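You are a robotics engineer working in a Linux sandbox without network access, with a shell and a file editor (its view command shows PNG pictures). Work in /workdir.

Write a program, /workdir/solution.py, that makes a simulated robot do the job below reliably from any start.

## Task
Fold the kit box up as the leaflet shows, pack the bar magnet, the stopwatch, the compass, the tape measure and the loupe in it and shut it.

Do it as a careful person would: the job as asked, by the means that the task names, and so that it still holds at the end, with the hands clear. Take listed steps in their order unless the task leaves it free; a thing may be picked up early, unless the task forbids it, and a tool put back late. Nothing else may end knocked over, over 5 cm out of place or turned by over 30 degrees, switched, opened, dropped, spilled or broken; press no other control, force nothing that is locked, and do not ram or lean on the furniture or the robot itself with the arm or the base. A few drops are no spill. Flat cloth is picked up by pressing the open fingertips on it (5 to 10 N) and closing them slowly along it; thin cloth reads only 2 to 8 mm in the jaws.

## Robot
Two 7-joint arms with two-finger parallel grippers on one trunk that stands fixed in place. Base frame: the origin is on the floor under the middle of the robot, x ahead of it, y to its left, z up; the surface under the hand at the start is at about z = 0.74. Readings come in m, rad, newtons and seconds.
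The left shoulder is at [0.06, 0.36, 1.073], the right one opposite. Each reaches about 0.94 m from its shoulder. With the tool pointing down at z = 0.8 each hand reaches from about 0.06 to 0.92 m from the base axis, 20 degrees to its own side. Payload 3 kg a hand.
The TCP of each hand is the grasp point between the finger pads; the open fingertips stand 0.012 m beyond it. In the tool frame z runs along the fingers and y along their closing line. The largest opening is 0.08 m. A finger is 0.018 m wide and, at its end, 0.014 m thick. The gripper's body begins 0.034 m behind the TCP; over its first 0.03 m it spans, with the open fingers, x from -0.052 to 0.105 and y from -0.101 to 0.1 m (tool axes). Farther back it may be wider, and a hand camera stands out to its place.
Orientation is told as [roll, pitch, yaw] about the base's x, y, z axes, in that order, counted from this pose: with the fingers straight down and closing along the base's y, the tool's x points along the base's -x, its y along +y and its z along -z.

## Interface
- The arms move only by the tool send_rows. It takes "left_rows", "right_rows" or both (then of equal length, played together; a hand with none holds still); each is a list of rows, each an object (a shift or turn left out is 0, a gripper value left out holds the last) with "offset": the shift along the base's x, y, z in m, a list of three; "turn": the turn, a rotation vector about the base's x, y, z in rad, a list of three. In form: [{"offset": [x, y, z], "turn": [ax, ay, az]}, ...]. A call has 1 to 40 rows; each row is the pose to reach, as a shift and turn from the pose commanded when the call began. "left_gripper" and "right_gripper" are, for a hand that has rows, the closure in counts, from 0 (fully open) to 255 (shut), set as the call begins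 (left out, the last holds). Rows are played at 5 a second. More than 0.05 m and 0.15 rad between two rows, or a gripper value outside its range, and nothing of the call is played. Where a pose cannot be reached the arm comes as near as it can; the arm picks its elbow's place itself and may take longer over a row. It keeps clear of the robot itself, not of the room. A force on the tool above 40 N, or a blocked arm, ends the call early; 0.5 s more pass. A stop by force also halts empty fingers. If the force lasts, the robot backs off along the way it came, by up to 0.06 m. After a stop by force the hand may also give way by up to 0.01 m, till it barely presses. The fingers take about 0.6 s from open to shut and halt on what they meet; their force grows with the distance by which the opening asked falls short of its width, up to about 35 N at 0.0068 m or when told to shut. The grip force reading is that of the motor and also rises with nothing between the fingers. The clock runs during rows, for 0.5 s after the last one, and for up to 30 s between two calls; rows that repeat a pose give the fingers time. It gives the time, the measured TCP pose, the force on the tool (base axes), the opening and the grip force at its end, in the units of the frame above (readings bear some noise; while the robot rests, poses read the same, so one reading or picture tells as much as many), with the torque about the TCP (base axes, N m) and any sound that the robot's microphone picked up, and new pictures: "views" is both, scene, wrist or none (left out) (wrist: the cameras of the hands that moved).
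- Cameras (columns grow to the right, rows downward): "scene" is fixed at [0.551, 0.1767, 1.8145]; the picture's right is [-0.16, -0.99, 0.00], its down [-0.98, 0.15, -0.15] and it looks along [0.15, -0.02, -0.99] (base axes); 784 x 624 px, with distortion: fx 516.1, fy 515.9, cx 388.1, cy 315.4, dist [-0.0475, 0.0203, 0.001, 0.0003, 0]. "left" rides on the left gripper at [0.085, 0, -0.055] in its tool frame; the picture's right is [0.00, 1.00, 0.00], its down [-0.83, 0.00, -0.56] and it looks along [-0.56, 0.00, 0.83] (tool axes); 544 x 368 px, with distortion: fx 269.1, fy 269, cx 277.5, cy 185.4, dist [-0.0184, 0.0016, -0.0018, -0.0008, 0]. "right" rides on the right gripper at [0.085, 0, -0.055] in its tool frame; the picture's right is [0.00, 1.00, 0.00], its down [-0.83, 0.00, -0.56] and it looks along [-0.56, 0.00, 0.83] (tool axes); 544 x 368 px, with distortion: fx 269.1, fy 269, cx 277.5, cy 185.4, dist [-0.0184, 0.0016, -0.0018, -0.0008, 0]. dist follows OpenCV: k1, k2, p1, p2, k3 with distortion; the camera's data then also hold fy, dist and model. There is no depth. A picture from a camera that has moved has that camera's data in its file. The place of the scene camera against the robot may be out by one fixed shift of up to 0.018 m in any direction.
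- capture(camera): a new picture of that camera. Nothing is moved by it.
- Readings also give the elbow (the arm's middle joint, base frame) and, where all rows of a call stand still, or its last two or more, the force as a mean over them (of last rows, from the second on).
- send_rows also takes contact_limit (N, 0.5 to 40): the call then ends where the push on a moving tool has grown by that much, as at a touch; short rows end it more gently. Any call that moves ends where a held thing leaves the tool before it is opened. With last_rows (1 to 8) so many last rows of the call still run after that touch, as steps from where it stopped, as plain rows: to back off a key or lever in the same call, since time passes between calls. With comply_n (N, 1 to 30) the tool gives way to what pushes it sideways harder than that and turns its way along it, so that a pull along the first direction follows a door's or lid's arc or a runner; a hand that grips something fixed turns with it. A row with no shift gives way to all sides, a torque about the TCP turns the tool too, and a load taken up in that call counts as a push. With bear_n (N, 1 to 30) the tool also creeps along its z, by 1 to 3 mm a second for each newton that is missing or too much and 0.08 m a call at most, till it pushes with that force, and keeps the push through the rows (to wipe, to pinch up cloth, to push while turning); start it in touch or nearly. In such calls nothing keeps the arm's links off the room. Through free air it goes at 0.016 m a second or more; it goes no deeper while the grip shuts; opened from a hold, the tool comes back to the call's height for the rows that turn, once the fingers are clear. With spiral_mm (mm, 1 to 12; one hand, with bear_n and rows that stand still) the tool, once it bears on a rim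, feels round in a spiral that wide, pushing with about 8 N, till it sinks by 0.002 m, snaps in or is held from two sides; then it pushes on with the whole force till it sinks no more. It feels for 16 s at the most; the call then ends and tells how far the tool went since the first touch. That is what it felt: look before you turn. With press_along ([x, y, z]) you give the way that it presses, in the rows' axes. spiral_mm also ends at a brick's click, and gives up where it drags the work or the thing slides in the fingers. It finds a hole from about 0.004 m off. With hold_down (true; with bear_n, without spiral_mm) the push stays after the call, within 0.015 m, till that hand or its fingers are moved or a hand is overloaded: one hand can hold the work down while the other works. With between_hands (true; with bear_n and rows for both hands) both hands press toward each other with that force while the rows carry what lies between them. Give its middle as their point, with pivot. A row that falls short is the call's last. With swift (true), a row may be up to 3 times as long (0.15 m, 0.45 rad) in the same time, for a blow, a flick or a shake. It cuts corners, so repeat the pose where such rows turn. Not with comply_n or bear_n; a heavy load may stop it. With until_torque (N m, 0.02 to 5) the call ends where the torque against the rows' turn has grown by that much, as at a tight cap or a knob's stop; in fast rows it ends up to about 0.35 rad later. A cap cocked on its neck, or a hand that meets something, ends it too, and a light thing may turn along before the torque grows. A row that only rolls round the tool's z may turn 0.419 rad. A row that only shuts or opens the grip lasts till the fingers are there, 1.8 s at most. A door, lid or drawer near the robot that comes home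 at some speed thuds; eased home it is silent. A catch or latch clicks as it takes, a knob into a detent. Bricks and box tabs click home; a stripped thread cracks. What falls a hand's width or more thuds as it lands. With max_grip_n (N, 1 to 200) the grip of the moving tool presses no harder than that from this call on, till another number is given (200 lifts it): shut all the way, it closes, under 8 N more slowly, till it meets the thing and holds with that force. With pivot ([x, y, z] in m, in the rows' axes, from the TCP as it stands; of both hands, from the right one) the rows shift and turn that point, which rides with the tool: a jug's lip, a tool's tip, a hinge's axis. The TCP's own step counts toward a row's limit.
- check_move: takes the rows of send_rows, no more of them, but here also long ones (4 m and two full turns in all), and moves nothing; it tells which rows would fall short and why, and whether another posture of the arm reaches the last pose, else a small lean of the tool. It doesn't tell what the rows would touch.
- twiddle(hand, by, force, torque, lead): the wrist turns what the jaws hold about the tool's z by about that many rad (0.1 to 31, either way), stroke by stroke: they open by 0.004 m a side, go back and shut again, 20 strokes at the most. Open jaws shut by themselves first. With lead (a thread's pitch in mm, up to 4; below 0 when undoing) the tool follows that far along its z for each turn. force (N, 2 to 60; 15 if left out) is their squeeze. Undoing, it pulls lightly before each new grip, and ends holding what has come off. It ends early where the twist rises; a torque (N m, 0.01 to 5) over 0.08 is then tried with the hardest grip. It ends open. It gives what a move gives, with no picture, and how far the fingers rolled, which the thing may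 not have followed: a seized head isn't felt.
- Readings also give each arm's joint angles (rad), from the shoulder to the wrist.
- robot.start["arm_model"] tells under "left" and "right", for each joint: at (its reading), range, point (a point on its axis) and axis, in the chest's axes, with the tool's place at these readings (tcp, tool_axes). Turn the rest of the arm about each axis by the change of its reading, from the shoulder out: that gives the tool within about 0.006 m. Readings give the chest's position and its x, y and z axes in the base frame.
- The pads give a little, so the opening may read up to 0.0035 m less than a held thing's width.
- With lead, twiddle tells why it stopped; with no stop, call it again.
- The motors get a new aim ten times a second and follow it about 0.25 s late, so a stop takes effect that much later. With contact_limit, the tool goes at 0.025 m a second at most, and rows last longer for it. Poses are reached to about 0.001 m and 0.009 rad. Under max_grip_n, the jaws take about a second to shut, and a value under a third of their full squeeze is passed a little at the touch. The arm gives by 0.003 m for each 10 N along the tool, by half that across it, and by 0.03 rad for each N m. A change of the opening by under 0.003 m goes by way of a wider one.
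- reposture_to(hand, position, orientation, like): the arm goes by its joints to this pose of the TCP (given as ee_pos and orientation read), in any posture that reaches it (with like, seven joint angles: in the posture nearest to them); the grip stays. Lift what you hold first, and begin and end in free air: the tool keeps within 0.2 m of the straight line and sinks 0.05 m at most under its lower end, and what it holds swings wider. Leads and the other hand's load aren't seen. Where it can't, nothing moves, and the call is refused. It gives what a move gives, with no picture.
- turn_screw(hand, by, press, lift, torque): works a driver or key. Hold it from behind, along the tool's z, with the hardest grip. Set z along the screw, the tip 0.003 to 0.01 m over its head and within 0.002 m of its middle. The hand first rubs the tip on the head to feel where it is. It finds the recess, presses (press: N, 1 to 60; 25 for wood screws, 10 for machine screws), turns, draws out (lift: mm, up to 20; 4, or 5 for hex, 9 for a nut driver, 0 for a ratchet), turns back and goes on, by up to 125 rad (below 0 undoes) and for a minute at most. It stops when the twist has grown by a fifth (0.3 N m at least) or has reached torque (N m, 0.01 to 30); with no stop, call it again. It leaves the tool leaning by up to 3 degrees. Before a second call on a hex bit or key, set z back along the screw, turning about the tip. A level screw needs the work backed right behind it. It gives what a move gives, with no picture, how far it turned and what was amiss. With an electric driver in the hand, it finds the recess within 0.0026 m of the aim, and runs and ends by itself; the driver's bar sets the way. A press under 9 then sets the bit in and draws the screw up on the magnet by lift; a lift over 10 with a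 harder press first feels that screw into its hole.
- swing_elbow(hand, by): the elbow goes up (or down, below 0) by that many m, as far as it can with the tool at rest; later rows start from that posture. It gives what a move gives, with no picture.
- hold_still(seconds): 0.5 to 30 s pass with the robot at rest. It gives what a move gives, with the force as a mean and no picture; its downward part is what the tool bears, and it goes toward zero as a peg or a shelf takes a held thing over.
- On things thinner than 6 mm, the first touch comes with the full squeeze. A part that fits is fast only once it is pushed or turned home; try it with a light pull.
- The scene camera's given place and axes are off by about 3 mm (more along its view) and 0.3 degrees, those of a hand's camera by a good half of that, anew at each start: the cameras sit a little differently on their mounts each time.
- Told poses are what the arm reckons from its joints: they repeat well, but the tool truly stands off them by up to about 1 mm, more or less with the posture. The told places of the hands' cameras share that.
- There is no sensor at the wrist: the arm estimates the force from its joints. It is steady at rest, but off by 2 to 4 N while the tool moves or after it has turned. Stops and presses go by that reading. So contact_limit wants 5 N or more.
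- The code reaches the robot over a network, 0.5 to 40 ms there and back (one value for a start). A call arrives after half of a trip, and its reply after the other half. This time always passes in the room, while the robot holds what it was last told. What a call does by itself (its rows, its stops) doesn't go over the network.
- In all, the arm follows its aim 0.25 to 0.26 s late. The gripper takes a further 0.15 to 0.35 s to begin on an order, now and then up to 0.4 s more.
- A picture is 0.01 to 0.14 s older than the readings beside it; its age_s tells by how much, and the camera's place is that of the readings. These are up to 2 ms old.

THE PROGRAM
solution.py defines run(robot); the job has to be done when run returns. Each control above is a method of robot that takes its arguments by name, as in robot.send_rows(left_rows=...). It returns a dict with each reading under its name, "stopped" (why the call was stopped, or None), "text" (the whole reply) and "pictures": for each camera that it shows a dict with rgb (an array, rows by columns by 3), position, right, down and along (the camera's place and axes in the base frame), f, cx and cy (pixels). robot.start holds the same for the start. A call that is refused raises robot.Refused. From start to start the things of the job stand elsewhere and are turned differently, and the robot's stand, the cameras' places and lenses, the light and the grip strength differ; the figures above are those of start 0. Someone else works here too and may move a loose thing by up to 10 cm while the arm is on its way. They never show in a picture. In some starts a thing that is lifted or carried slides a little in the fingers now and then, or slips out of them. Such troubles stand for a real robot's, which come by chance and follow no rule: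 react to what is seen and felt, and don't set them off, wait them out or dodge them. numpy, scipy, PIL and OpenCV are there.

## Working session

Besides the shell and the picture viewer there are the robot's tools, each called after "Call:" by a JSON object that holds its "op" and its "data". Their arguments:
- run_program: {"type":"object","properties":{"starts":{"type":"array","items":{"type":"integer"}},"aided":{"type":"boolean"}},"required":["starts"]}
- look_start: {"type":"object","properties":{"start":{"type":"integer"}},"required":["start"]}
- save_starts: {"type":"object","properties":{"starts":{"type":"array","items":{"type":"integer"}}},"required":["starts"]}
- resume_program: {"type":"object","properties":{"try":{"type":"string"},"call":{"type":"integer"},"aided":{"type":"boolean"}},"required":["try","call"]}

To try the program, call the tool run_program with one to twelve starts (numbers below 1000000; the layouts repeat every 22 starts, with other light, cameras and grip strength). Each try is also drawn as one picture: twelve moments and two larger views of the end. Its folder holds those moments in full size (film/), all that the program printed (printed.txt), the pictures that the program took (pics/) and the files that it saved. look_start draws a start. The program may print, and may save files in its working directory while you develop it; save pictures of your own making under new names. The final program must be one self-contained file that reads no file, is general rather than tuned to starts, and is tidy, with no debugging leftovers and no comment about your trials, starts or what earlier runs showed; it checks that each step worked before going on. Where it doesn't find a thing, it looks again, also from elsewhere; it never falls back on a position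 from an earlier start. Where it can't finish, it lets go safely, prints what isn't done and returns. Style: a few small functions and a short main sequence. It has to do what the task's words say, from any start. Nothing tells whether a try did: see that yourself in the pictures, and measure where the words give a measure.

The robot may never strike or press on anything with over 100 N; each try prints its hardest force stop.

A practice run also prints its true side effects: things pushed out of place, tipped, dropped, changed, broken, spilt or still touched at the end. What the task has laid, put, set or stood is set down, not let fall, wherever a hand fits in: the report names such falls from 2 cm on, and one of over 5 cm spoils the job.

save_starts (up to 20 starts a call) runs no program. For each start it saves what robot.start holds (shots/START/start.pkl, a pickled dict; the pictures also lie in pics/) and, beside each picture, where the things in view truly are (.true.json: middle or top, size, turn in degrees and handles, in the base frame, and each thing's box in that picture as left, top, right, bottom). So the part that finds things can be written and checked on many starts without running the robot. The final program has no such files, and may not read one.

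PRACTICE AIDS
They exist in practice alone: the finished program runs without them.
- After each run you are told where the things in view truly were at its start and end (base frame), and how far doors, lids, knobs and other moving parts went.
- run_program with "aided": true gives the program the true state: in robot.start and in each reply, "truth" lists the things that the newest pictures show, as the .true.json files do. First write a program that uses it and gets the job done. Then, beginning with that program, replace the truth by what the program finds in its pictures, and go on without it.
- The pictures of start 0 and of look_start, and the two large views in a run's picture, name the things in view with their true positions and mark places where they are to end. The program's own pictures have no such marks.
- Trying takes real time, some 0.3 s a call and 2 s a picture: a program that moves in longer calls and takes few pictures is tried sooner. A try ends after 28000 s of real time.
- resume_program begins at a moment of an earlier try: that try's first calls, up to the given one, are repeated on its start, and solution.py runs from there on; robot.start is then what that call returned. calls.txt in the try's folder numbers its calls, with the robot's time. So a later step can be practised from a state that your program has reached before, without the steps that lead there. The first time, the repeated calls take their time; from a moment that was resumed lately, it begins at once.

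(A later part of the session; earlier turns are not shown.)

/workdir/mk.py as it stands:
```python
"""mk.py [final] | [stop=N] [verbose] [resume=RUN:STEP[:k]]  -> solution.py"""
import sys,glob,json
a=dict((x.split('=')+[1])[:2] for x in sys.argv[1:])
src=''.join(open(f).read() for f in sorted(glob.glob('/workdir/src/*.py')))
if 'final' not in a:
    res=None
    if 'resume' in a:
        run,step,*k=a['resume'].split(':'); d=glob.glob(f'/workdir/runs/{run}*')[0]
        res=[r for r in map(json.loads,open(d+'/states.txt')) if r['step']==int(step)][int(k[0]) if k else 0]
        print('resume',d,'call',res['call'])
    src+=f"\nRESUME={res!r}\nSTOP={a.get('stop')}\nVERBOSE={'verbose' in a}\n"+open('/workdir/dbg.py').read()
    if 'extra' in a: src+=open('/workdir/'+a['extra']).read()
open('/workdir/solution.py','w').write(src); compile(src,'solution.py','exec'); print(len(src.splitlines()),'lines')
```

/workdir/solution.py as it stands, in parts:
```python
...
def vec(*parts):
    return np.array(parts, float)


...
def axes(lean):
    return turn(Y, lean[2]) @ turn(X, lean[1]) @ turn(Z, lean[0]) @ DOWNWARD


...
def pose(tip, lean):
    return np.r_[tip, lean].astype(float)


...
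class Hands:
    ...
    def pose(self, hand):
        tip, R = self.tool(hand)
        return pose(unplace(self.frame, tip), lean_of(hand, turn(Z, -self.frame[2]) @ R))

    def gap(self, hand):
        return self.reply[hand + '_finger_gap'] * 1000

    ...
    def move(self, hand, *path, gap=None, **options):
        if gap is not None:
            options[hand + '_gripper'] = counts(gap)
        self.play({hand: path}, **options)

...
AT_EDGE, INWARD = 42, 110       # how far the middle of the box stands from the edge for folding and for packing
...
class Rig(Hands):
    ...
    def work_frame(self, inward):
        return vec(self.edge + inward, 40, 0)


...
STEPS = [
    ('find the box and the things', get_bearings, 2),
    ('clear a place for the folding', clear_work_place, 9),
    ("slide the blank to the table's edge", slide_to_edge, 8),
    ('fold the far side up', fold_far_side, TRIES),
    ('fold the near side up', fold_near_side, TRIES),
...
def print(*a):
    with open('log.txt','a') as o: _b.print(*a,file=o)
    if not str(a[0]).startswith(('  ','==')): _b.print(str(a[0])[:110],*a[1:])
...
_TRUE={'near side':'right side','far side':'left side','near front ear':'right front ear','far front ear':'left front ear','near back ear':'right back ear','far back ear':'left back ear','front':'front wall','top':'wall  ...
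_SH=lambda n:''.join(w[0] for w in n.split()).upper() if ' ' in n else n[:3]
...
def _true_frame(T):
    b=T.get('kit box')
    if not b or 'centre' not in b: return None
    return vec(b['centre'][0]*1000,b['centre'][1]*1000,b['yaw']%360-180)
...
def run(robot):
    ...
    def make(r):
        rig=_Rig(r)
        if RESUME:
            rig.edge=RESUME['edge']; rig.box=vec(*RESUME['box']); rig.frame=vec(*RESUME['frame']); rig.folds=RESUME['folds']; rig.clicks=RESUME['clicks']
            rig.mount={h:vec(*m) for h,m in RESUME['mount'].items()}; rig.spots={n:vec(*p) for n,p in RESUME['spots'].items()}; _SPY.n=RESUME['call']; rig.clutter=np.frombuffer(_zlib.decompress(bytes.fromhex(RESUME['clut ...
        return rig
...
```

Call:
{"op": "run_program", "data": {"starts": [110,111,112,113], "aided": true}}

```text
start 110: the program ran to its end; ended at 453 s after 212 calls; force stops 3, the hardest at 48 N; side effects: none; picture: runs/040_start110/film.png
truly, at the start (base frame, m): kit box middle [0.732, 0.029, 0.741], turned 177.0 degrees; bar magnet middle [0.75, 0.37, 0.748], turned -79.0 degrees; kit box inside top [0.732, 0.027, 0.743], turned 177.0 degrees; stopwatch middle [0.815, -0.362, 0.748], turned -69.0 degrees; compass middle [0.585, 0.304, 0.748], turned -109.0 degrees; tape measure middle [0.905, 0.254, 0.749], turned -109.0 degrees; loupe middle [0.684, -0.37, 0.751], turned -77.0 degrees; kit box right lid wing middle [0.62, -0.179, 0.741], turned to 0.0 degrees (shut 90.0, open 0.0); kit box lid middle [0.722, -0.18, 0.741], turned to 0.0 degrees (shut 90.0, open 0.0); kit box right back ear middle [0.615, -0.073, 0.741], turned to 0.0 degrees (shut 90.0, open 0.0); kit box lid flap middle [0.717, -0.278, 0.741], turned to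 0.0 degrees (shut 90.0, open 0.0); kit box back wall middle [0.727, -0.078, 0.741], turned to -0.0 degrees (shut 90.0, open 0.0); kit box right front ear middle [0.625, 0.142, 0.741], turned to -0.0 degrees (shut 90.0, open 0.0); kit box left lid wing middle [0.824, -0.188, 0.741], turned to 0.0 degrees (shut 90.0, open 0.0); kit box inner wall middle [0.74, 0.193, 0.741], turned to -0.0 degrees (shut 90.0, open 0.0); kit box left back ear middle [0.839, -0.083, 0.741], turned to 0.0 degrees (shut 90.0, open 0.0)
truly, at the end (base frame, m): kit box middle [0.561, 0.034, 0.741], turned 179.0 degrees; bar magnet middle [0.75, 0.37, 0.748], turned -79.0 degrees; kit box inside top [0.561, 0.032, 0.743], turned 179.0 degrees; stopwatch middle [0.815, -0.362, 0.748], turned -69.0 degrees; compass middle [0.585, 0.304, 0.748], turned -109.0 degrees; tape measure middle [0.905, 0.254, 0.749], turned -109.0 degrees; loupe middle [0.684, -0.37, 0.751], turned -77.0 degrees; kit box inner wall middle [0.563, 0.148, 0.798], turned to 1.7 degrees (shut 90.0, open 0.0); kit box wall top middle [0.563, 0.158, 0.772], turned to 78.1 degrees (shut 90.0, open 0.0); kit box left front ear middle [0.626, 0.11, 0.773], turned to 91.6 degrees (shut 90.0, open 0.0); kit box lid flap middle [0.557, -0.273, 0.742], turned to 0.0 degrees (shut 90.0, open 0.0); kit box front wall middle [0.563, 0.137, 0.755], turned to 31.5 degrees (shut 90.0, open 0.0); kit box lid middle [0.558, -0.175, 0.741], turned to -0.0 degrees (shut 90.0, open 0.0); kit box right front ear middle [0.499, 0.112, 0.773], turned to 92.3 degrees (shut 90.0, open 0.0); kit box left lid wing middle [0.66, -0.18, 0.742], turned to 0.3 degrees (shut 90.0, open 0.0); kit box left back ear middle [0.625, -0.045, 0.773], turned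 to 91.2 degrees (shut 90.0, open 0.0)
truly, parts that move: kit box right lid wing turns from 90 (shut) to 0 (open) degrees: 0 at the start, 0 to 0.2 on the way, 0.2 at the end; kit box lid turns from 90 (shut) to 0 (open) degrees: 0 at the start, -0.3 to 0.1 on the way, -0 at the end; kit box right back ear turns from 90 (shut) to 0 (open) degrees: 0 at the start, 0 to 157.1 on the way, 91.2 at the end; kit box lid flap turns from 90 (shut) to 0 (open) degrees: 0 at the start, 0 to 0 on the way, 0 at the end; kit box back wall turns from 90 (shut) to 0 (open) degrees: -0 at the start, -1.8 to 4.5 on the way, 0 at the end; kit box right front ear turns from 90 (shut) to 0 (open) degrees: -0 at the start, -0 to 158.2 on the way, 92.3 at the end; kit box left lid wing turns from 90 (shut) to 0 (open) degrees: 0 at the start, 0 to 0.4 on the way, 0.3 at the end; kit box inner wall turns from 90 (shut) to 0 (open) degrees: -0 at the start, -2.4 to 12.6 on the way, 1.7 at the end
stopped in row 10 (left hand): the force on the tool passed its limit at 48 N (the readings are from after the
stopped in row 4 (left hand): the force on the tool passed its limit at 46 N (the readings are from after the 
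stopped in row 6 (left hand): the force on the tool passed its limit at 46 N (the readings are from after the 
Could not fold the front wall over the ears: it did not work in 3 tries.
Not done: fold the front wall over the ears; crease the back wall; fold the far wing in; fold the near wing and the flap in; set the box wholly on the table; pack the bar magnet; pack the stopwatch; pack the compass; pack the tape measure; pack the loupe; stand the lid up; shut the lid
END t 452.7

start 111: the program ran to its end; ended at 436 s after 205 calls; force stops 2, the hardest at 46 N; side effects: none; picture: runs/040_start111/film.png
truly, at the start (base frame, m): kit box middle [0.699, 0.036, 0.741], turned -170.0 degrees; bar magnet middle [0.72, 0.322, 0.748], turned -92.0 degrees; kit box inside top [0.699, 0.034, 0.743], turned -170.0 degrees; stopwatch middle [0.887, -0.325, 0.748], turned -69.0 degrees; compass middle [0.622, 0.347, 0.748], turned -53.0 degrees; tape measure middle [0.923, 0.312, 0.749], turned -56.0 degrees; loupe middle [0.814, -0.362, 0.751], turned -105.0 degrees; kit box right lid wing middle [0.636, -0.191, 0.741], turned to 0.0 degrees (shut 90.0, open 0.0); kit box right back ear middle [0.607, -0.089, 0.741], turned to 0.0 degrees (shut 90.0, open 0.0); kit box lid middle [0.735, -0.17, 0.741], turned to 0.0 degrees (shut 90.0, open 0.0); kit box right front ear middle [0.57, 0.122, 0.741], turned to -0.0 degrees (shut 90.0, open 0.0); kit box back wall middle [0.718, -0.07, 0.741], turned to -0.0 degrees (shut 90.0, open 0.0); kit box lid flap middle [0.752, -0.266, 0.741], turned to 0.0 degrees (shut 90.0, open 0.0); kit box inner wall middle [0.67, 0.198, 0.741], turned to -0.0 degrees (shut 90.0, open 0.0); kit box wall top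 middle [0.675, 0.17, 0.741], turned to -0.0 degrees (shut 90.0, open 0.0); kit box right side middle [0.589, 0.016, 0.741], turned to 0.0 degrees (shut 90.0, open 0.0)
truly, at the end (base frame, m): kit box middle [0.561, 0.039, 0.742], turned -180.0 degrees; bar magnet middle [0.72, 0.322, 0.748], turned -92.0 degrees; kit box inside top [0.561, 0.037, 0.743], turned -180.0 degrees; stopwatch middle [0.887, -0.325, 0.748], turned -69.0 degrees; compass middle [0.622, 0.347, 0.748], turned -53.0 degrees; tape measure middle [0.923, 0.312, 0.749], turned -56.0 degrees; loupe middle [0.814, -0.362, 0.751], turned -105.0 degrees; kit box inner wall middle [0.56, 0.145, 0.802], turned to 2.6 degrees (shut 90.0, open 0.0); kit box wall top middle [0.56, 0.158, 0.777], turned to 75.3 degrees (shut 90.0, open 0.0); kit box left front ear middle [0.625, 0.116, 0.774], turned to 92.0 degrees (shut 90.0, open 0.0); kit box lid flap middle [0.561, -0.268, 0.742], turned to 0.0 degrees (shut 90.0, open 0.0); kit box front wall middle [0.56, 0.14, 0.758], turned to 39.6 degrees (shut 90.0, open 0.0); kit box right front ear middle [0.497, 0.116, 0.772], turned to 91.0 degrees (shut 90.0, open 0.0); kit box lid middle [0.561, -0.17, 0.741], turned to 0.1 degrees (shut 90.0, open 0.0); kit box left lid wing middle [0.663, -0.173, 0.742], turned to 0.3 degrees (shut 90.0, open 0.0); kit box right lid wing middle [0.46, -0.174, 0.742], turned to 0.2 degrees (shut 90.0, open 0.0)
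truly, parts that move: kit box right lid wing turns from 90 (shut) to 0 (open) degrees: 0 at the start, 0 to 0.3 on the way, 0.2 at the end; kit box right back ear turns from 90 (shut) to 0 (open) degrees: 0 at the start, -0.4 to 157.2 on the way, 91.2 at the end; kit box lid turns from 90 (shut) to 0 (open) degrees: 0 at the start, -0.2 to 0.1 on the way, 0.1 at the end; kit box right front ear turns from 90 (shut) to 0 (open) degrees: -0 at the start, -0.4 to 155.8 on the way, 91 at the end; kit box back wall turns from 90 (shut) to 0 (open) degrees: -0 at the start, -2 to 3 on the way, -0.1 at the end; kit box lid flap turns from 90 (shut) to 0 (open) degrees: 0 at the start, 0 to 0 on the way, 0 at the end; kit box inner wall turns from 90 (shut) to 0 (open) degrees: -0 at the start, -0.6 to 12.7 on the way, 2.6 at the end; kit box wall top turns from 90 (shut) to 0 (open) degrees: -0 at the start, -0.3 to 136.1 on the way, 75.3 at the end
stopped in row 10 (left hand): the force on the tool passed its limit at 46 N (the readings are from after the
stopped in row 3 (left hand): the force on the tool passed its limit at 40 N (the readings are from after the 
a pose is out of reach
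Could not fold the front wall over the ears: it did not work in 3 tries.
Not done: fold the front wall over the ears; crease the back wall; fold the far wing in; fold the near wing and the flap in; set the box wholly on the table; pack the bar magnet; pack the stopwatch; pack the compass; pack the tape measure; pack the loupe; stand the lid up; shut the lid
END t 435.9

start 112: the program ran to its end; ended at 533 s after 245 calls; force stops 2, the hardest at 51 N; side effects: none; picture: runs/040_start112/film.png
truly, at the start (base frame, m): kit box middle [0.683, 0.041, 0.741], turned -173.0 degrees; bar magnet middle [0.732, 0.306, 0.748], turned -75.0 degrees; kit box inside top [0.683, 0.04, 0.743], turned -173.0 degrees; stopwatch middle [0.804, -0.338, 0.748], turned -79.0 degrees; compass middle [0.624, 0.341, 0.748], turned -118.0 degrees; tape measure middle [0.839, 0.218, 0.749], turned -108.0 degrees; loupe middle [0.574, -0.287, 0.751], turned -33.0 degrees; kit box right front ear middle [0.559, 0.135, 0.741], turned to -0.0 degrees (shut 90.0, open 0.0); kit box inner wall middle [0.664, 0.205, 0.741], turned to -0.0 degrees (shut 90.0, open 0.0); kit box wall top middle [0.667, 0.177, 0.741], turned to -0.0 degrees (shut 90.0, open 0.0); kit box front wall middle [0.67, 0.148, 0.741], turned to -0.0 degrees (shut 90.0, open 0.0); kit box right lid wing middle [0.606, -0.182, 0.741], turned to 0.0 degrees (shut 90.0, open 0.0); kit box right side middle [0.571, 0.028, 0.741], turned to 0.0 degrees (shut 90.0, open 0.0); kit box right back ear middle [0.584, -0.078, 0.741], turned to 0.0 degrees (shut 90.0, open 0.0); kit box lid middle [0.707, -0.167, 0.741], turned to 0.0 degrees (shut 90.0, open 0.0); kit box left front ear middle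 [0.781, 0.161, 0.741], turned to -0.0 degrees (shut 90.0, open 0.0)
truly, at the end (base frame, m): kit box middle [0.557, -0.011, 0.741], turned 178.0 degrees; bar magnet middle [0.732, 0.306, 0.748], turned -75.0 degrees; kit box inside top [0.557, -0.013, 0.743], turned 178.0 degrees; stopwatch middle [0.804, -0.338, 0.748], turned -79.0 degrees; compass middle [0.624, 0.341, 0.748], turned -118.0 degrees; tape measure middle [0.839, 0.218, 0.749], turned -108.0 degrees; loupe middle [0.586, -0.428, 0.751], turned -2.0 degrees; kit box inner wall middle [0.561, 0.12, 0.8], turned to 1.3 degrees (shut 90.0, open 0.0); kit box wall top middle [0.561, 0.114, 0.772], turned to 44.9 degrees (shut 90.0, open 0.0); kit box lid middle [0.551, -0.221, 0.741], turned to -0.0 degrees (shut 90.0, open 0.0); kit box left lid wing middle [0.652, -0.227, 0.742], turned to 0.3 degrees (shut 90.0, open 0.0); kit box left back ear middle [0.619, -0.092, 0.773], turned to 90.1 degrees (shut 90.0, open 0.0); kit box lid flap middle [0.548, -0.318, 0.742], turned to 0.0 degrees (shut 90.0, open 0.0); kit box left front ear middle [0.624, 0.066, 0.773], turned to 86.9 degrees (shut 90.0, open 0.0); kit box right back ear middle [0.491, -0.087, 0.772], turned to 91.4 degrees (shut 90.0, open 0.0); kit box front wall middle [0.561, 0.092, 0.755], turned to 32.4 degrees (shut 90.0, open 0.0)
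truly, parts that move: kit box right front ear turns from 90 (shut) to 0 (open) degrees: -0 at the start, -0 to 157.5 on the way, 90.2 at the end; kit box inner wall turns from 90 (shut) to 0 (open) degrees: -0 at the start, -4.3 to 12.6 on the way, 1.3 at the end; kit box wall top turns from 90 (shut) to 0 (open) degrees: -0 at the start, -0.3 to 127.8 on the way, 44.9 at the end; kit box front wall turns from 90 (shut) to 0 (open) degrees: -0 at the start, -0.1 to 91.3 on the way, 32.4 at the end; kit box right lid wing turns from 90 (shut) to 0 (open) degrees: 0 at the start, 0 to 0.3 on the way, 0.2 at the end; kit box right side turns from 90 (shut) to 0 (open) degrees: 0 at the start, 0 to 134 on the way, 77.9 at the end; kit box right back ear turns from 90 (shut) to 0 (open) degrees: 0 at the start, 0 to 160.4 on the way, 91.4 at the end; kit box lid turns from 90 (shut) to 0 (open) degrees: 0 at the start, -0.3 to 0.2 on the way, -0 at the end
stopped in row 10 (left hand): the force on the tool passed its limit at 51 N (the readings are from after the
stopped in row 5 (left hand): the force on the tool passed its limit at 44 N (the readings are from after the 
Could not fold the front wall over the ears: it did not work in 3 tries.
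Not done: fold the front wall over the ears; crease the back wall; fold the far wing in; fold the near wing and the flap in; set the box wholly on the table; pack the bar magnet; pack the stopwatch; pack the compass; pack the tape measure; pack the loupe; stand the lid up; shut the lid
END t 533.2

start 113: the program ran to its end; ended at 439 s after 208 calls; force stops 1, the hardest at 48 N; side effects: none; picture: runs/040_start113/film.png
truly, at the start (base frame, m): kit box middle [0.707, 0.058, 0.741], turned 180.0 degrees; bar magnet middle [0.751, 0.314, 0.748], turned -99.0 degrees; kit box inside top [0.707, 0.056, 0.743], turned 180.0 degrees; stopwatch middle [0.9, -0.26, 0.748], turned -95.0 degrees; compass middle [0.571, 0.253, 0.748], turned -77.0 degrees; tape measure middle [0.854, 0.247, 0.749], turned -108.0 degrees; loupe middle [0.601, -0.345, 0.751], turned -84.0 degrees; kit box right lid wing middle [0.604, -0.154, 0.741], turned to 0.0 degrees (shut 90.0, open 0.0); kit box lid middle [0.705, -0.152, 0.741], turned to 0.0 degrees (shut 90.0, open 0.0); kit box right back ear middle [0.594, -0.048, 0.741], turned to 0.0 degrees (shut 90.0, open 0.0); kit box lid flap middle [0.705, -0.249, 0.741], turned to 0.0 degrees (shut 90.0, open 0.0); kit box back wall middle [0.706, -0.05, 0.741], turned to -0.0 degrees (shut 90.0, open 0.0); kit box left lid wing middle [0.807, -0.156, 0.741], turned to 0.0 degrees (shut 90.0, open 0.0); kit box right side middle [0.594, 0.058, 0.741], turned to 0.0 degrees (shut 90.0, open 0.0); kit box right front ear middle [0.595, 0.166, 0.741], turned to -0.0 degrees (shut 90.0, open 0.0); kit box inner wall middle [0.708, 0.222, 0.741], turned to -0.0 degrees (shut 90.0, open 0.0)
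truly, at the end (base frame, m): kit box middle [0.561, 0.038, 0.742], turned -180.0 degrees; bar magnet middle [0.751, 0.314, 0.748], turned -99.0 degrees; kit box inside top [0.561, 0.036, 0.743], turned -180.0 degrees; stopwatch middle [0.9, -0.26, 0.748], turned -95.0 degrees; compass middle [0.589, 0.281, 0.748], turned -78.0 degrees; tape measure middle [0.854, 0.247, 0.749], turned -108.0 degrees; loupe middle [0.601, -0.352, 0.751], turned -87.0 degrees; kit box inner wall middle [0.561, 0.138, 0.808], turned to 2.6 degrees (shut 90.0, open 0.0); kit box wall top middle [0.561, 0.152, 0.783], turned to 68.5 degrees (shut 90.0, open 0.0); kit box left front ear middle [0.625, 0.116, 0.773], turned to 90.0 degrees (shut 90.0, open 0.0); kit box front wall middle [0.561, 0.137, 0.761], turned to 48.4 degrees (shut 90.0, open 0.0); kit box lid flap middle [0.562, -0.269, 0.742], turned to 0.0 degrees (shut 90.0, open 0.0); kit box right front ear middle [0.498, 0.116, 0.772], turned to 90.7 degrees (shut 90.0, open 0.0); kit box lid middle [0.562, -0.171, 0.741], turned to 0.0 degrees (shut 90.0, open 0.0); kit box left lid wing middle [0.663, -0.174, 0.742], turned to 0.2 degrees (shut 90.0, open 0.0); kit box right lid wing middle [0.46, -0.175, 0.742], turned to 0.2 degrees (shut 90.0, open 0.0)
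truly, parts that move: kit box right lid wing turns from 90 (shut) to 0 (open) degrees: 0 at the start, 0 to 0.2 on the way, 0.2 at the end; kit box lid turns from 90 (shut) to 0 (open) degrees: 0 at the start, -0.2 to 0.1 on the way, 0 at the end; kit box right back ear turns from 90 (shut) to 0 (open) degrees: 0 at the start, -0.2 to 157.2 on the way, 91.2 at the end; kit box lid flap turns from 90 (shut) to 0 (open) degrees: 0 at the start, 0 to 0 on the way, 0 at the end; kit box back wall turns from 90 (shut) to 0 (open) degrees: -0 at the start, -1.3 to 2.2 on the way, -0 at the end; kit box left lid wing turns from 90 (shut) to 0 (open) degrees: 0 at the start, 0 to 0.3 on the way, 0.2 at the end; kit box right side turns from 90 (shut) to 0 (open) degrees: 0 at the start, 0 to 134.2 on the way, 78.2 at the end; kit box right front ear turns from 90 (shut) to 0 (open) degrees: -0 at the start, -0.2 to 156.8 on the way, 90.7 at the end
stopped in row 10 (left hand): the force on the tool passed its limit at 48 N (the readings are from after the
a pose is out of reach
stopped in row 8 (left hand): the arm was blocked (forearm on something outside); the commanded pose is now th
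Could not fold the front wall over the ears: it did not work in 3 tries.
Not done: fold the front wall over the ears; crease the back wall; fold the far wing in; fold the near wing and the flap in; set the box wholly on the table; pack the bar magnet; pack the stopwatch; pack the compass; pack the tape measure; pack the loupe; stand the lid up; shut the lid
END t 439.3
```

```bash
cd /workdir; for s in 110 112; do sed -n '/== 7/,$p' runs/040_start$s/log.txt | cut -c1-170 | head -22; done; grep -h "^  see\|^==\|edge" runs/040_start11[01]/log.txt | cut -c1-170; echo; cut -c1-150 runs/037_start109/printed.txt | head -0; sed -n '/def fold_front/,/^def /p' runs/037_start109/solution.py | head -30; grep -n "^     1[789][0-9]\|^     20[0-9]" runs/037_start109/printed.txt | cut -c1-120 | head -24
```

```text
== 7 fold the front wall over the ears (call 151, t=315)
     152 r [479.1  -2.9 111.5] F[0.1 3.5 0.6] g45.7
     153 r [484.   -2.2  39.2] F[ 0.9  3.4 -0.1] g45.7
     154 r [484.   -2.2  39.7] F[0.6 3.9 2.5] g2.6
     155 r [475.1  -9.9  39.2] F[-0.6  3.7  0.9] g2.6
     156 l [489.9 219.4  69.2] F[ 0.9 -0.6 -0.4] g79.9
     157 l [490.6 197.9   7.3] F[ 0.8 -0.2 -0.3] g79.9
     158 l [490.4 104.4 120.5] F[-0.2  2.4 -2.2] g80.1
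     160 l [490.6 188.5  98.2] F[ 0.6 -0.2 -1.6] g79.9
     161 l [489.8 188.2 157.6] F[ 0.6  1.1 -0.9] g79.9
     162 l [602.4 261.1  55.1] F[-0.3 -1.  -0.8] g39.9
     163 l [601.  151.3  95.6] F[ 0.2  3.  -2.5] g39.6
     164 l [603.4 109.6  67.1] F[2.8 4.8 4.3] g39.6
     165 r [474.4 -11.6  39.7] F[0.1 4.  2.2] g39.6
     166 r [475.3  -9.5 128.6] F[ 0.2  4.  -0.7] g39.6
   ! 167 send_rows ['stopped in row 10 (left hand): the force on the tool passed its limit at 48 N (the readings are from after the stop); the commanded pose is now the m
     167 l [604.4 103.5  62.2] F[ 0.5 -0.1  4.8] g39.9
stopped in row 10 (left hand): the force on the tool passed its limit at 48 N (the readings are from after the stop); the commanded pose is now the measured one
     168 l [601.9 193.2 137.8] F[ 2.2 -0.7 -0.3] g39.9
     169 r [ 475.3 -193.8  140.3] F[ 0.   2.4 -0.2] g39.6
     170 l [602.3 191.8 142. ] F[ 1.4  0.6 -0.9] g39.9
     171 r [ 474.8 -194.1  141.3] F[0.6 4.6 0.2] g39.6
== 7 fold the front wall over the ears (call 168, t=346)
     169 r [477.5  -5.9 111.2] F[2.9 1.4 1.3] g45.6
     170 r [482.5  -5.   39.6] F[3.2 1.6 2.6] g45.6
     171 r [482.4  -5.1  40.1] F[3.  2.1 5.2] g2.8
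     172 r [473.9  -8.7  39.2] F[3.2 1.9 3.1] g2.8
     173 l [488.6 220.2  68.4] F[ 0.8  2.2 -2.7] g80.1
     174 l [490.5 198.4   7.8] F[ 1.3 -0.7 -0.8] g80.1
     175 l [489.4 104.3 120.5] F[ 0.8  1.6 -1.8] g80.1
     177 l [489.7 188.4  98.3] F[ 3.9 -0.7 -1. ] g80.1
     178 l [488.8 187.8 157.9] F[ 0.1  2.  -2.8] g80.1
     179 l [601.4 261.4  54.8] F[ 2.7  1.9 -2.7] g40.0
     180 l [600.3 151.2  96.3] F[ 2.3 -0.1 -2.9] g39.8
     181 l [603.2 109.4  67.8] F[3.7 3.3 2.4] g39.5
     182 r [473.2 -11.1  40. ] F[2.6 0.3 2.4] g39.8
     183 r [473.8  -9.3 128.6] F[3.  0.3 2.7] g39.8
   ! 184 send_rows ['stopped in row 10 (left hand): the force on the tool passed its limit at 51 N (the readings are from after the stop); the commanded pose is now the m
     184 l [602.5 102.6  61.9] F[-0.5 -0.6  4.9] g44.0
stopped in row 10 (left hand): the force on the tool passed its limit at 51 N (the readings are from after the stop); the commanded pose is now the measured one
     185 l [600.8 193.2 138.4] F[ 1.1  0.6 -2.7] g41.4
     186 r [ 473.9 -194.1  140.6] F[ 4.3 -0.1  2.9] g39.8
     187 l [601.3 191.8 142. ] F[ 0.6 -0.3 -3.2] g41.4
     188 r [ 473.9 -194.   140.6] F[ 3.3 -0.2  3.1] g39.8
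== 0 find the box and the things (call 0, t=0)
  see 29 fit 0.96 box [731.9  29.7  -2.6] err [-0.1  0.7  0.4] tilt 0  | true 
  edge 519.5 mount {'left': array([3.4, 0.6, 0. ]), 'right': array([-1.3,  1.1,  0. ])}
== 1 clear a place for the folding (call 29, t=38)
  see 33 fit 0.96 box [731.6  29.5  -2.5] err [-0.4  0.5  0.5] tilt 0  | true 
== 2 slide the blank to the table's edge (call 33, t=40)
  see 37 fit 0.98 box [732.1  30.   -2.5] err [0.1 1.  0.5] tilt 0  | true 
== 2 slide the blank to the table's edge (call 43, t=59)
  see 47 fit 0.99 box [568.7  40.2  -0.6] err [-2.3  1.2  0.4] tilt 0  | true 
== 2 slide the blank to the table's edge (call 53, t=73)
  see 57 fit 0.99 box [564.6  41.   -0.6] err [-1.4  1.   0.4] tilt 0  | true 
== 3 fold the far side up (call 57, t=76)
  see 85 fit 0.99 box [565.8  43.3   0. ] err [-0.2  1.3  0. ] tilt 0 FS=77 | true 
== 4 fold the near side up (call 85, t=142)
  see 99 fit 0.99 box [570.5  44.   -0.5] err [-0.5 -0.   0.5] tilt 0 NS=76 | true 
== 5 fold the front ears in (call 99, t=180)
  see 125 fit 0.99 box [570.9  44.8  -0.3] err [-1.1 -0.2  0.7] tilt 0 NFE=90 FFE=90 | true NFE=92 FFE=92
== 6 fold the back ears in (call 125, t=245)
  see 151 fit 0.99 box [571.3  45.4  -0.6] err [-0.7  0.4  0.4] tilt 0 NBE=94 FBE=98 | true FS=75 NFE=92 FFE=92 FBE=92
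== 7 fold the front wall over the ears (call 151, t=315)
  see 175 fit 0.78 box [559.3  -4.4  -4.3] err [ 0.3 -0.4 -0.3] tilt 0  | true 
== 7 fold the front wall over the ears (call 175, t=368)
  see 191 fit 0.85 box [567.5  17.6   0.8] err [ 0.5 -0.4 -0.2] tilt 0  | true 
== 7 fold the front wall over the ears (call 191, t=400)
== 0 find the box and the things (call 0, t=0)
  see 30 fit 0.97 box [699.4  37.2   9.8] err [ 0.4  1.2 -0.2] tilt 0  | true 
  edge 519.5 mount {'left': array([-4.4,  0.9,  0. ]), 'right': array([-2.4, -0.3, -0. ])}
== 1 clear a place for the folding (call 30, t=38)
  see 34 fit 0.97 box [699.5  38.    9.9] err [ 0.5  2.  -0.1] tilt 0  | true 
== 2 slide the blank to the table's edge (call 34, t=41)
  see 38 fit 0.99 box [700.2  37.9   9.8] err [ 1.2  1.9 -0.2] tilt 0  | true 
== 2 slide the blank to the table's edge (call 44, t=60)
  see 48 fit 0.99 box [563.7  40.3   1.9] err [-0.3  1.3 -0.1] tilt 0  | true 
== 2 slide the blank to the table's edge (call 54, t=77)
  see 58 fit 0.99 box [561.8  39.4   0.4] err [0.8 1.4 0.4] tilt 0  | true 
== 3 fold the far side up (call 58, t=81)
  see 86 fit 1.00 box [563.2  41.9   1.3] err [1.2 1.9 0.3] tilt 0 FS=76 | true 
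== 4 fold the near side up (call 86, t=146)
  see 100 fit 0.99 box [568.7  43.1   0.4] err [ 2.7  1.1 -0.6] tilt 0 NS=100 | true 
== 5 fold the front ears in (call 100, t=183)
  see 126 fit 0.99 box [570.2  44.1   0.2] err [2.2 1.1 0.2] tilt 0 NFE=90 FFE=90 | true NFE=91 FFE=92
== 6 fold the back ears in (call 126, t=249)
  see 152 fit 0.99 box [570.9  44.    0.4] err [ 1.9  1.  -0.6] tilt 0 NBE=147 FBE=89 | true FS=75 NFE=91 FFE=92
== 7 fold the front wall over the ears (call 152, t=318)
  see 176 fit 0.77 box [560.7  -8.8  -4.9] err [ 2.7  0.2 -0.9] tilt 0  | true 
== 7 fold the front wall over the ears (call 176, t=369)
  see 192 fit 0.82 box [565.8  19.1  -0.6] err [1.8 1.1 0.4] tilt 0  | true 
== 7 fold the front wall over the ears (call 192, t=402)

def fold_front(rig):
    """Raise the front wall, roll its inner wall over the ears and press the tabs into their slots."""
    def hook(y, z, roll=20):
        return pose(vec(40, y, z) + 27 * axes((0, -roll, 0))[:, 1], (0, -roll, 0))

    def arc(y, z, radius, angles):
        return [hook(*(vec(y, z, 0) + radius * ray(angle))[:2]) for angle in angles]

    grip_wall(rig, 'right', pose((-86.6, -45, 28), (90, 20, 0)), rig.work_frame(), vec(-5, 0, 0, 0, 0, 0))
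    if rig.folds.get('front', 0) < 25:
        FRONT.get_behind(rig)
        FRONT.bend(rig, 0, 80, seconds=1, step=10)
    rig.move('left', hook(192, 140), hook(192, 52), gap=40)
    rig.move('left', *arc(81.5, 2.5, 92, range(30, 91, 10)), step=10)
    rig.move('left', *arc(77, 55, 39, range(100, 171, 10)), step=4)
    release_wall(rig, 'right')
    rig.move('left', hook(39, 45, 14), hook(40, 33, 6), hook(41, 22, 0), step=4)
    for z in (17, 16, 13):
        rig.move('left', *[pose((40, 70, z), (0, 0, 0))] * 4, gap=26, step=4)
        rig.move('left', *[pose((40, 77, z), (0, 0, 0))] * 8, gap=0, step=4)
        if rig.gap('left') < 11:
            break
    pinched = rig.gap('left') < 11
    rig.grip('left', 30)
    rig.lift('left', 70)
    if pinched:
        rig.grip('left', 0)
        rig.move('left', pose((30, 77, 62), (0, 0, 0)), step=10)
        rig.feel('left', pose((30, 77, 50), (0, 0, 0)))
        for force in (12, 12, 28, 28):
2:     176 r [477.   -5.3 111.6] F[ 1.7 -4.5  2.8] g45.9
3:     177 r [482.8  -4.7  39.8] F[ 1.9 -3.9  3.3] g45.9
4:     178 r [482.7  -4.7  40.2] F[ 2.1 -1.9  5.1] g2.6
5:     179 r [474.9  -9.1  38.9] F[ 2.1 -1.9  4.5] g2.6
6:     180 l [489.  198.   42.6] F[ 1.6 -1.  -3.2] g80.0
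7:     181 l [490.7 197.6   7.7] F[-0.2 -1.1 -4.2] g80.0
8:     182 l [489.5 104.4 119.8] F[ 0.3  1.2 -4.3] g80.0
9:     184 l [491.  188.7  98.7] F[ 0.4 -1.3 -5.7] g80.0
10:     185 l [490.  188.  158.4] F[-0.5 -1.2 -5.8] g80.0
11:     186 l [601.3 261.5  54.6] F[ 0.3 -2.3 -4.4] g40.0
12:     187 l [601.3 151.1  96. ] F[-1.9  0.  -4.9] g39.8
13:     188 l [604.  109.6  68.4] F[1.3 4.1 4.6] g39.7
14:     189 r [474.6 -11.5  41.1] F[ 1.6 -2.7  2.2] g39.7
15:     190 r [474.7  -8.6 128.6] F[ 3.  -1.9  2.6] g39.7
16:     191 l [600.5 107.9  31.6] F[ 0.7 -2.5 -2.2] g39.8
17:     192 l [600.  110.   28.9] F[ 1.  -2.1 -1.3] g25.9
18:     193 l [601.1 116.9  29.7] F[-0.1 -0.8 -1.1] g9.0
19:     194 l [600.9 116.8  30.1] F[ 2.  -2.6 -4. ] g30.1
20:     195 l [600.4 117.4  98.2] F[ 1.  -0.8 -5.3] g30.2
21:     196 l [600.9 117.4  97.8] F[ 0.2 -0.9 -5.5] g11.5
22:     197 l [591.  116.6  74.9] F[ 0.8 -1.  -3.4] g11.4
23:     198 l [591.2 116.8  61.3] F[ 1.5 -0.5 -1.5] g10.2
24:     199 l [592.  116.8  43.8] F[2.  0.6 5. ] g9.1
25:     200 l [592.3 116.9  36.7] F[ 3.2 -1.5  6.5] g9.1
```

```bash
cd /workdir && grep -n "^def " st.py; sed -n '/^def front/,/^def wings/p' st.py | cut -c1-220; for r in 025 026 027; do echo "--- $r"; cut -c1-190 runs/${r}*/printed.txt | tail -32; done
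```

```text
3:def V(*a): return np.array(a,float)
4:def press(g,h,pose,force,z0=9,**kw):
9:def lift(g,h,dz=30):
12:def counts(gap): return int(round(255*(1-gap/80)))
13:def pad(H,out,L,phi,R,gap=80,s=12,off=0,up=V(0,0,1)):
20:def drag_to(g,goal,yaw=0):
32:def sweep(g,h,H,out,L,R,a0,a1,off=-2,step=5,**kw):
36:def far_side(g):
52:def both_sides(g):
66:def ear(g,h,sx,sy,gap=19):
81:def ears(g):
89:def grip_wall(g,h='right',sx=-1,y=-45):
94:def front(g):
104:def inner(g,x=40):
121:def rock(g,h,piv,deg,force,**kw):
124:def wings(g,top=145):
146:def side_face(H,out,L,phi,R,finger,gap=80,s=12,off=0,up=V(0,0,1)):
153:def flap(g,top=140):
161:def grip_front(g,x=30):
166:def raise_lid(g):
174:def wrap(a,period=180): return (a+period/2)%period-period/2
175:def to_box(g,p): return g.B.T@(np.array([p[0],p[1],TABLE])-g.o)*1000
176:def pick(g,h,p,R,width,z=5):
181:def put(g,h,p,R,width,z):
186:def pack(g):
202:def lid_pose(a,bw=90,x=0,off=-1):
208:def shut(g):
def front(g):
    grip_wall(g)
    R=tool(0,rx=-20); H=V(-71,81.5,2.5)
    p,_=pad(H,Y,106,0,R,off=9,s=16)
    g.move(left=[(V(p[0],p[1],100),R)],left_gripper=0)
    g.move(left=[(p+(0,0,30),R),(p,R)],step=15,say='under')
    for a0,a1 in ((0,30),(35,60),(65,100)):
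        sweep(g,'left',H,Y,106,R,a0,a1,step=10,say=f'at{a1}'); g.truth()
    g.r.hold_still(seconds=2)
    sweep(g,'left',H,Y,106,R,95,55,off=3,step=15); lift(g,'left',50); g.truth()
def inner(g,x=40):
    def P(y,z,lean=20,gap=40):
        R=tool(0,rx=-lean); return (V(x,y,z)+R[:,1]*(gap/2+7),R)
    arc=lambda c,r,a:(c[0]+r*np.cos(np.radians(a)),c[1]+r*np.sin(np.radians(a)))
    g.move(left=[P(175,140),P(175,60)],left_gripper=counts(40))
    g.move(left=[P(*arc((81.5,2.5),92,a)) for a in range(40,91,10)],step=10,say='up'); g.truth()
    for A in ((100,115,130),(140,150,160,170)):
        g.move(left=[P(*arc((77,55),39,a)) for a in A],step=6,say=f'over{A[-1]}',views='both'); g.truth((None,))
    g.move(right=[g.aim('right')]*3,right_gripper=counts(50)); lift(g,'right',90)
    g.move(right=(V(-40,-220,120),tool(90)))
    for y,z,lean in ((39,45,14),(40,33,6),(41,22,0)):
        g.move(left=P(y,z,lean),step=4,astep=3,say=f'z{z}',views='both'); g.truth((None,))
    for gap in (28,18,0):
        g.move(left=[(V(x,83-max(gap,10)/2,22),tool(0))]*5,left_gripper=counts(gap),say=f'gap{gap}',views='both'); g.truth((None,))
    g.move(left=[g.aim('left')]*3,left_gripper=counts(40),views='both'); g.truth((None,))
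    lift(g,'left',130); g.truth(('scene','left'),True)
RHOLD=tool(90,rx=-36)
def rock(g,h,piv,deg,force,**kw):
    p,R=g.aim(h); Q=rot('y',deg)
    g.move(**{h:[(piv+Q@(p-piv),Q@R)]*(4 if deg>0 else 1)},astep=1,bear_n=force,press_along=DOWN,hold_down=True,**kw)
def wings(g,top=145):
--- 025
53 under: l [-71.3 153.   -2.8] F[ 3.   3.6 -4.6] g79.9 e0.38
54 at30: l [-71.4 131.2  56.9] F[ 2.2  5.6 -6.5] g79.9 e0.37
   T  box [0.578, 0.041, 0.742] yaw -1.0 tilt 0 nS=90 nFE=91 fFE=90 nBE=90 fBE=89 FW=22 WT=9 IW=8
56 at60: l [-71.2  92.3  97.1] F[ 2.3  5.1 -6.8] g79.9 e0.35
   T  box [0.578, 0.042, 0.742] yaw -1.0 tilt 0 nS=90 nFE=91 fFE=90 nBE=90 fBE=89 FW=53 WT=8 IW=7
  ! 58 at100 ['left hand out of reach, approached as far as the arm can: row 6 (row 6: the arm would meet the other arm; short by 0.003 m and 0.0 rad)']
58 at100: l [-71.3  47.2 111.4] F[ 3.   4.7 -6. ] g79.9 e0.33
   T  box [0.577, 0.042, 0.742] yaw -1.0 tilt 0 nS=90 nFE=91 fFE=90 nBE=90 fBE=89 FW=83 WT=7 IW=6
  ! 60 None ['left hand out of reach, approached as far as the arm can: row 1 (row 1: the arm would meet the other arm; short by 0.008 m and 0.0 rad)']
  ! 61 None ['left hand out of reach, approached as far as the arm can: row 2 (row 2: the arm would meet the other arm; short by 0.004 m and 0.0 rad)']
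   T  box [0.577, 0.042, 0.742] yaw -1.0 tilt 0 nS=90 nFE=91 fFE=90 nBE=90 fBE=89 FW=84 WT=6 IW=6
FRONT END 62
64 up: l [ 40.2 107.2  85.1] F[ 3.   4.9 -5.6] g39.8 e0.35
   T  box [0.578, 0.041, 0.742] yaw -2.0 tilt 1 nS=90 fS=75 nFE=91 fFE=90 nBE=90 FW=90 WT=5 IW=4
66 over130: l [41.4 78.7 76.1] F[ 4.9  8.9 -5. ] g39.4 e0.34
   T  box [0.579, 0.038, 0.743] yaw -3.0 tilt 1 nS=90 fS=76 nBE=90 fBE=89 FW=91 WT=31 IW=13
67 over170: l [41.8 64.7 55.8] F[3.2 8.1 0. ] g39.6 e0.33
   T  box [0.579, 0.037, 0.741] yaw -3.0 tilt 0 nS=90 fS=82 nBE=90 fBE=89 FW=91 WT=64 IW=13
71 z45: l [41.5 63.1 46. ] F[-1.6  2.9  9. ] g40.6 e0.31
   T  box [0.578, 0.036, 0.741] yaw -3.0 tilt 0 nS=88 fS=90 fBE=89 FW=91 WT=76 IW=26
72 z33: l [41.8 64.1 45.5] F[-4.9  5.5 24.9] g40.3 e0.29
   T  box [0.579, 0.036, 0.741] yaw -3.5 tilt 0 nS=89 fS=92 fBE=89 FW=91 WT=78 IW=30
73 z22: l [40.8 66.7 23.4] F[ 1.7  2.3 -4.3] g40.6 e0.26
   T  box [0.578, 0.046, 0.742] yaw -1.7 tilt 0 nS=89 fS=89 nBE=90 fBE=88 FW=88 WT=88 IW=50
74 gap28: l [41.3 68.6 23.2] F[ 3.7  3.5 -2. ] g28.8 e0.26
   T  box [0.579, 0.042, 0.741] yaw -0.9 tilt 0 nS=90 fS=90 nBE=90 fBE=88 FW=89 WT=93 IW=55
75 gap18: l [40.3 73.3 23.1] F[ 2.6  2.9 -1.3] g20.2 e0.27
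   T  box [0.579, 0.042, 0.741] yaw -1.3 tilt 0 nS=90 fS=90 nBE=90 fBE=88 FW=89 WT=94 IW=67
76 gap0: l [40.8 77.4 23.9] F[ 0.8  3.7 -1.9] g16.8 e0.27
   T  box [0.579, 0.045, 0.742] yaw -0.9 tilt 0 nS=89 fS=89 nBE=90 fBE=88 FW=90 WT=81 IW=84
   T  box [0.58, 0.054, 0.741] yaw -0.9 tilt 0 nS=88 fS=88 nBE=90 fBE=88 FW=88 WT=77 IW=63
   T  box [0.583, 0.043, 0.742] yaw -0.9 tilt 0 nS=76 fS=78 nBE=90 FW=52 WT=51 IW=41
--- 026
   T  box [0.579, 0.042, 0.741] yaw -1.3 tilt 0 nS=90 fS=90 nBE=90 fBE=88 FW=89 WT=94 IW=67
2 look: r [ -29.4 -121.8   70.8] F[ 5.3 -4.8  1.5] g50.4 e-0.38
   T  box [0.579, 0.042, 0.741] yaw -1.3 tilt 0 fS=90 nFE=90 nBE=90 fBE=88 FW=89 WT=94 IW=67
6 z16: l [38.7 73.7 17.3] F[ 2.8  4.  -1.5] g9.1 e0.26
   T  box [0.579, 0.037, 0.742] yaw -1.3 tilt 0 fS=88 nFE=90 nBE=89 fBE=88 FW=90 WT=73 IW=107
['left_gripper_force: 35.5', 'right_gripper_force: 0.1']
10 z12: l [38.2 73.8 11. ] F[ 2.7  2.6 -5.2] g9.1 e0.26
   T  box [0.579, 0.037, 0.742] yaw -1.3 tilt 0 fS=89 nFE=90 nBE=89 fBE=88 FW=90 WT=76 IW=105
['left_gripper_force: 35.1', 'right_gripper_force: 0.0']
--- 027
   T  box [0.579, 0.037, 0.742] yaw -1.3 tilt 0 fS=88 nFE=90 nBE=89 fBE=88 FW=90 WT=73 IW=107
1 start: l [38.5 78.7 17.3] F[ 2.8  4.  -1.5] g9.1 e0.26 | r [ -29.6 -116.3   71.1] F[ 5.8 -3.1  2.1] g50.4 e-0.38
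2 light: l [38.9 78.6 17.2] F[ 4.   3.5 -1.4] g9.4 e0.26
   T  box [0.579, 0.037, 0.742] yaw -0.9 tilt 0 fS=88 nFE=90 nBE=89 fBE=88 FW=90 WT=73 IW=107
4 down: l [38.9 78.6 17. ] F[-0.7  4.7  9.5] g9.4 e0.26
   T  box [0.579, 0.037, 0.741] yaw -0.9 tilt 0 fS=88 nFE=90 nBE=89 fBE=88 FW=90 WT=75 IW=106
6 open: l [38.8 78.8 17. ] F[ 3.7  2.5 -5.1] g30.2 e0.26
   T  box [0.579, 0.038, 0.742] yaw -0.9 tilt 0 fS=88 nFE=90 nBE=89 fBE=88 FW=90 WT=75 IW=104
   T  box [0.579, 0.038, 0.742] yaw -0.9 tilt 0 nS=88 nBE=89 fBE=88 FW=90 WT=75 IW=104
```

```bash
cd /workdir && cat > tmp/x1.py <<'E'

def T(rig,cam='right',tag=''):
    o=rig.robot.capture(camera=cam); T=rig.robot.T
    tr={n:T['kit box '+m]['now'] for n,m in _TRUE.items() if 'kit box '+m in T and 'now' in T['kit box '+m]}
    tf=_true_frame(T)
    print('  T',tag,rig.robot.n,'box',tf,T.get('kit box',{}).get('tilt'),' '.join(f"{_SH(n)}={a:.1f}" for n,a in tr.items() if abs(a)>1),'F',np.array(rig.reply['left_wrist_force']),'M',np.array(rig.reply['left_moment'])*10,f"gap {rig.gap('left'):.1f}",rig.pose('left'))
def fold_front(rig):
    def hook(y, z, roll=20):
        return pose(vec(40, y, z) + 27 * axes((0, -roll, 0))[:, 1], (0, -roll, 0))
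    rig.box=rig.frame=rig.work_frame(AT_EDGE)
    rig.move('right',pose((-20,-140,130),(90,20,0)),gap=80)
    rig.move('right',pose((0,-120,110),(90,20,0)))
    T(rig)
    for y,z,r in ((39,56,18),(39,52,16),(39,48,15),(39,45,14),(39,42,12),(39,39,10),(40,36,8),(40,33,6),(40,30,4),(41,26,2),(41,22,0)):
        rig.move('left',*[hook(y,z,r)]*3,step=2); T(rig,tag=z)
    return True
STEPS[7]=('x',fold_front,1)
E
python3 mk.py resume=040_start110:7 stop=8 extra=tmp/x1.py; sed -i "s/_SPY.n=RESUME\['call'\]/_SPY.n=RESUME['call']/" solution.py
```

```text
resume /workdir/runs/040_start110 call 151
1229 lines
```

Call:
{"op": "resume_program", "data": {"try": "040_start110", "call": 166, "aided": true}}

```text
start 110: the program ran to its end; ended at 372 s after 17 calls; force stops 1, the hardest at 47 N; side effects: none; picture: runs/041_start110/film.png
truly, at the start (base frame, m): kit box middle [0.732, 0.029, 0.741], turned 177.0 degrees; bar magnet middle [0.75, 0.37, 0.748], turned -79.0 degrees; kit box inside top [0.732, 0.027, 0.743], turned 177.0 degrees; stopwatch middle [0.815, -0.362, 0.748], turned -69.0 degrees; compass middle [0.585, 0.304, 0.748], turned -109.0 degrees; tape measure middle [0.905, 0.254, 0.749], turned -109.0 degrees; loupe middle [0.684, -0.37, 0.751], turned -77.0 degrees; kit box right lid wing middle [0.62, -0.179, 0.741], turned to 0.0 degrees (shut 90.0, open 0.0); kit box lid middle [0.722, -0.18, 0.741], turned to 0.0 degrees (shut 90.0, open 0.0); kit box right back ear middle [0.615, -0.073, 0.741], turned to 0.0 degrees (shut 90.0, open 0.0); kit box lid flap middle [0.717, -0.278, 0.741], turned to 0.0 degrees (shut 90.0, open 0.0); kit box back wall middle [0.727, -0.078, 0.741], turned to -0.0 degrees (shut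 90.0, open 0.0); kit box right front ear middle [0.625, 0.142, 0.741], turned to -0.0 degrees (shut 90.0, open 0.0); kit box left lid wing middle [0.824, -0.188, 0.741], turned to 0.0 degrees (shut 90.0, open 0.0); kit box inner wall middle [0.74, 0.193, 0.741], turned to -0.0 degrees (shut 90.0, open 0.0); kit box left back ear middle [0.839, -0.083, 0.741], turned to 0.0 degrees (shut 90.0, open 0.0)
truly, at the end (base frame, m): kit box middle [0.56, 0.01, 0.741], turned 176.0 degrees; bar magnet middle [0.75, 0.37, 0.748], turned -79.0 degrees; kit box inside top [0.56, 0.008, 0.743], turned 176.0 degrees; stopwatch middle [0.815, -0.362, 0.748], turned -69.0 degrees; compass middle [0.585, 0.304, 0.748], turned -109.0 degrees; tape measure middle [0.905, 0.254, 0.749], turned -109.0 degrees; loupe middle [0.684, -0.37, 0.751], turned -77.0 degrees; kit box inner wall middle [0.566, 0.115, 0.813], turned to 1.4 degrees (shut 90.0, open 0.0); kit box wall top middle [0.567, 0.122, 0.785], turned to 50.5 degrees (shut 90.0, open 0.0); kit box lid middle [0.546, -0.199, 0.741], turned to -0.0 degrees (shut 90.0, open 0.0); kit box lid flap middle [0.54, -0.297, 0.742], turned to 0.0 degrees (shut 90.0, open 0.0); kit box left lid wing middle [0.648, -0.209, 0.742], turned to 0.3 degrees (shut 90.0, open 0.0); kit box front wall middle [0.566, 0.107, 0.762], turned to 51.8 degrees (shut 90.0, open 0.0); kit box left front ear middle [0.628, 0.083, 0.773], turned to 91.6 degrees (shut 90.0, open 0.0); kit box left back ear middle [0.619, -0.072, 0.773], turned to 91.3 degrees (shut 90.0, open 0.0); kit box right front ear middle [0.501, 0.091, 0.773], turned to 90.5 degrees (shut 90.0, open 0.0)
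truly, parts that move: kit box right lid wing turns from 90 (shut) to 0 (open) degrees: 0 at the start, 0 to 0.2 on the way, 0.2 at the end; kit box lid turns from 90 (shut) to 0 (open) degrees: 0 at the start, -0.3 to 0.1 on the way, -0 at the end; kit box right back ear turns from 90 (shut) to 0 (open) degrees: 0 at the start, 0 to 157.1 on the way, 91.3 at the end; kit box lid flap turns from 90 (shut) to 0 (open) degrees: 0 at the start, 0 to 0 on the way, 0 at the end; kit box back wall turns from 90 (shut) to 0 (open) degrees: -0 at the start, -0.3 to 4.5 on the way, 0 at the end; kit box right front ear turns from 90 (shut) to 0 (open) degrees: -0 at the start, -0 to 158.2 on the way, 90.5 at the end; kit box left lid wing turns from 90 (shut) to 0 (open) degrees: 0 at the start, 0 to 0.4 on the way, 0.3 at the end; kit box inner wall turns from 90 (shut) to 0 (open) degrees: -0 at the start, -0 to 13.3 on the way, 1.4 at the end
stopped in row 4 (left hand): the force on the tool passed its limit at 47 N (the readings are from after the 
Could not x: it did not work in 1 tries.
Not done: x
END t 371.7
```

```bash
cd /workdir && cut -c1-250 runs/041*/log.txt; ls runs/041*/pics | grep png
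```

```text
== 7 x (call 151, t=0)
  T  154 box [561.  31.  -2.] 0 FS=81.4 NFE=99.1 FFE=108.3 NBE=91.5 FBE=91.5 fro=91.1 top=65.2 inn=8.4 F [ 1.7 -0.3  4.2] M [ 0.6  4.6 -2. ] gap 40.1 [ 40.7  63.1  55.4  -0.1 -20.2  -0.1]
  T 56 156 box [561.  31.  -2.] 0 FS=86.0 NFE=96.9 FFE=109.8 NBE=91.5 FBE=91.5 fro=89.3 top=76.7 inn=11.9 F [ 0.4 -1.2  5.5] M [-2.8  1.9 -1.7] gap 40.5 [ 40.8  63.7  49.7  -0.2 -18.6  -0.2]
  T 52 158 box [561.  31.  -2.] 0 FS=91.5 NFE=94.3 FFE=107.0 NBE=91.5 FBE=91.5 fro=87.3 top=89.6 inn=11.9 F [ 1.8 -1.1  6.8] M [-2.1  0.9 -1.3] gap 40.5 [ 40.4  65.7  45.3   0.2 -15.8  -0.1]
  T 48 160 box [561.  31.  -2.] 0 FS=91.6 NFE=94.3 FFE=106.7 NBE=91.5 FBE=91.5 fro=87.4 top=89.8 inn=12.1 F [-3.1  3.1 17.7] M [-3.5  2.2 -2.9] gap 40.1 [ 40.5  65.5  45.1   0.1 -15.3  -0.1]
  T 45 162 box [561.  31.  -2.] 0 FS=91.6 NFE=94.4 FFE=106.2 NBE=91.5 FBE=91.5 fro=87.5 top=89.5 inn=13.3 F [-6.1  3.3 29.3] M [-6.   1.5 -2.6] gap 40.5 [ 40.8  65.7  44.8  -0.1 -14.7  -0.3]
   ! 163 send_rows ['stopped in row 4 (left hand): the force on the tool passed its limit at 47 N (the readings are from after the stop); the commanded pose is now the measured one']
stopped in row 4 (left hand): the force on the tool passed its limit at 47 N (the readings are from after the stop); the commanded pose is now the measured one
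Could not x: it did not work in 1 tries.
Not done: x
END t 371.7
206_right.png
208_right.png
210_right.png
212_right.png
214_right.png
```

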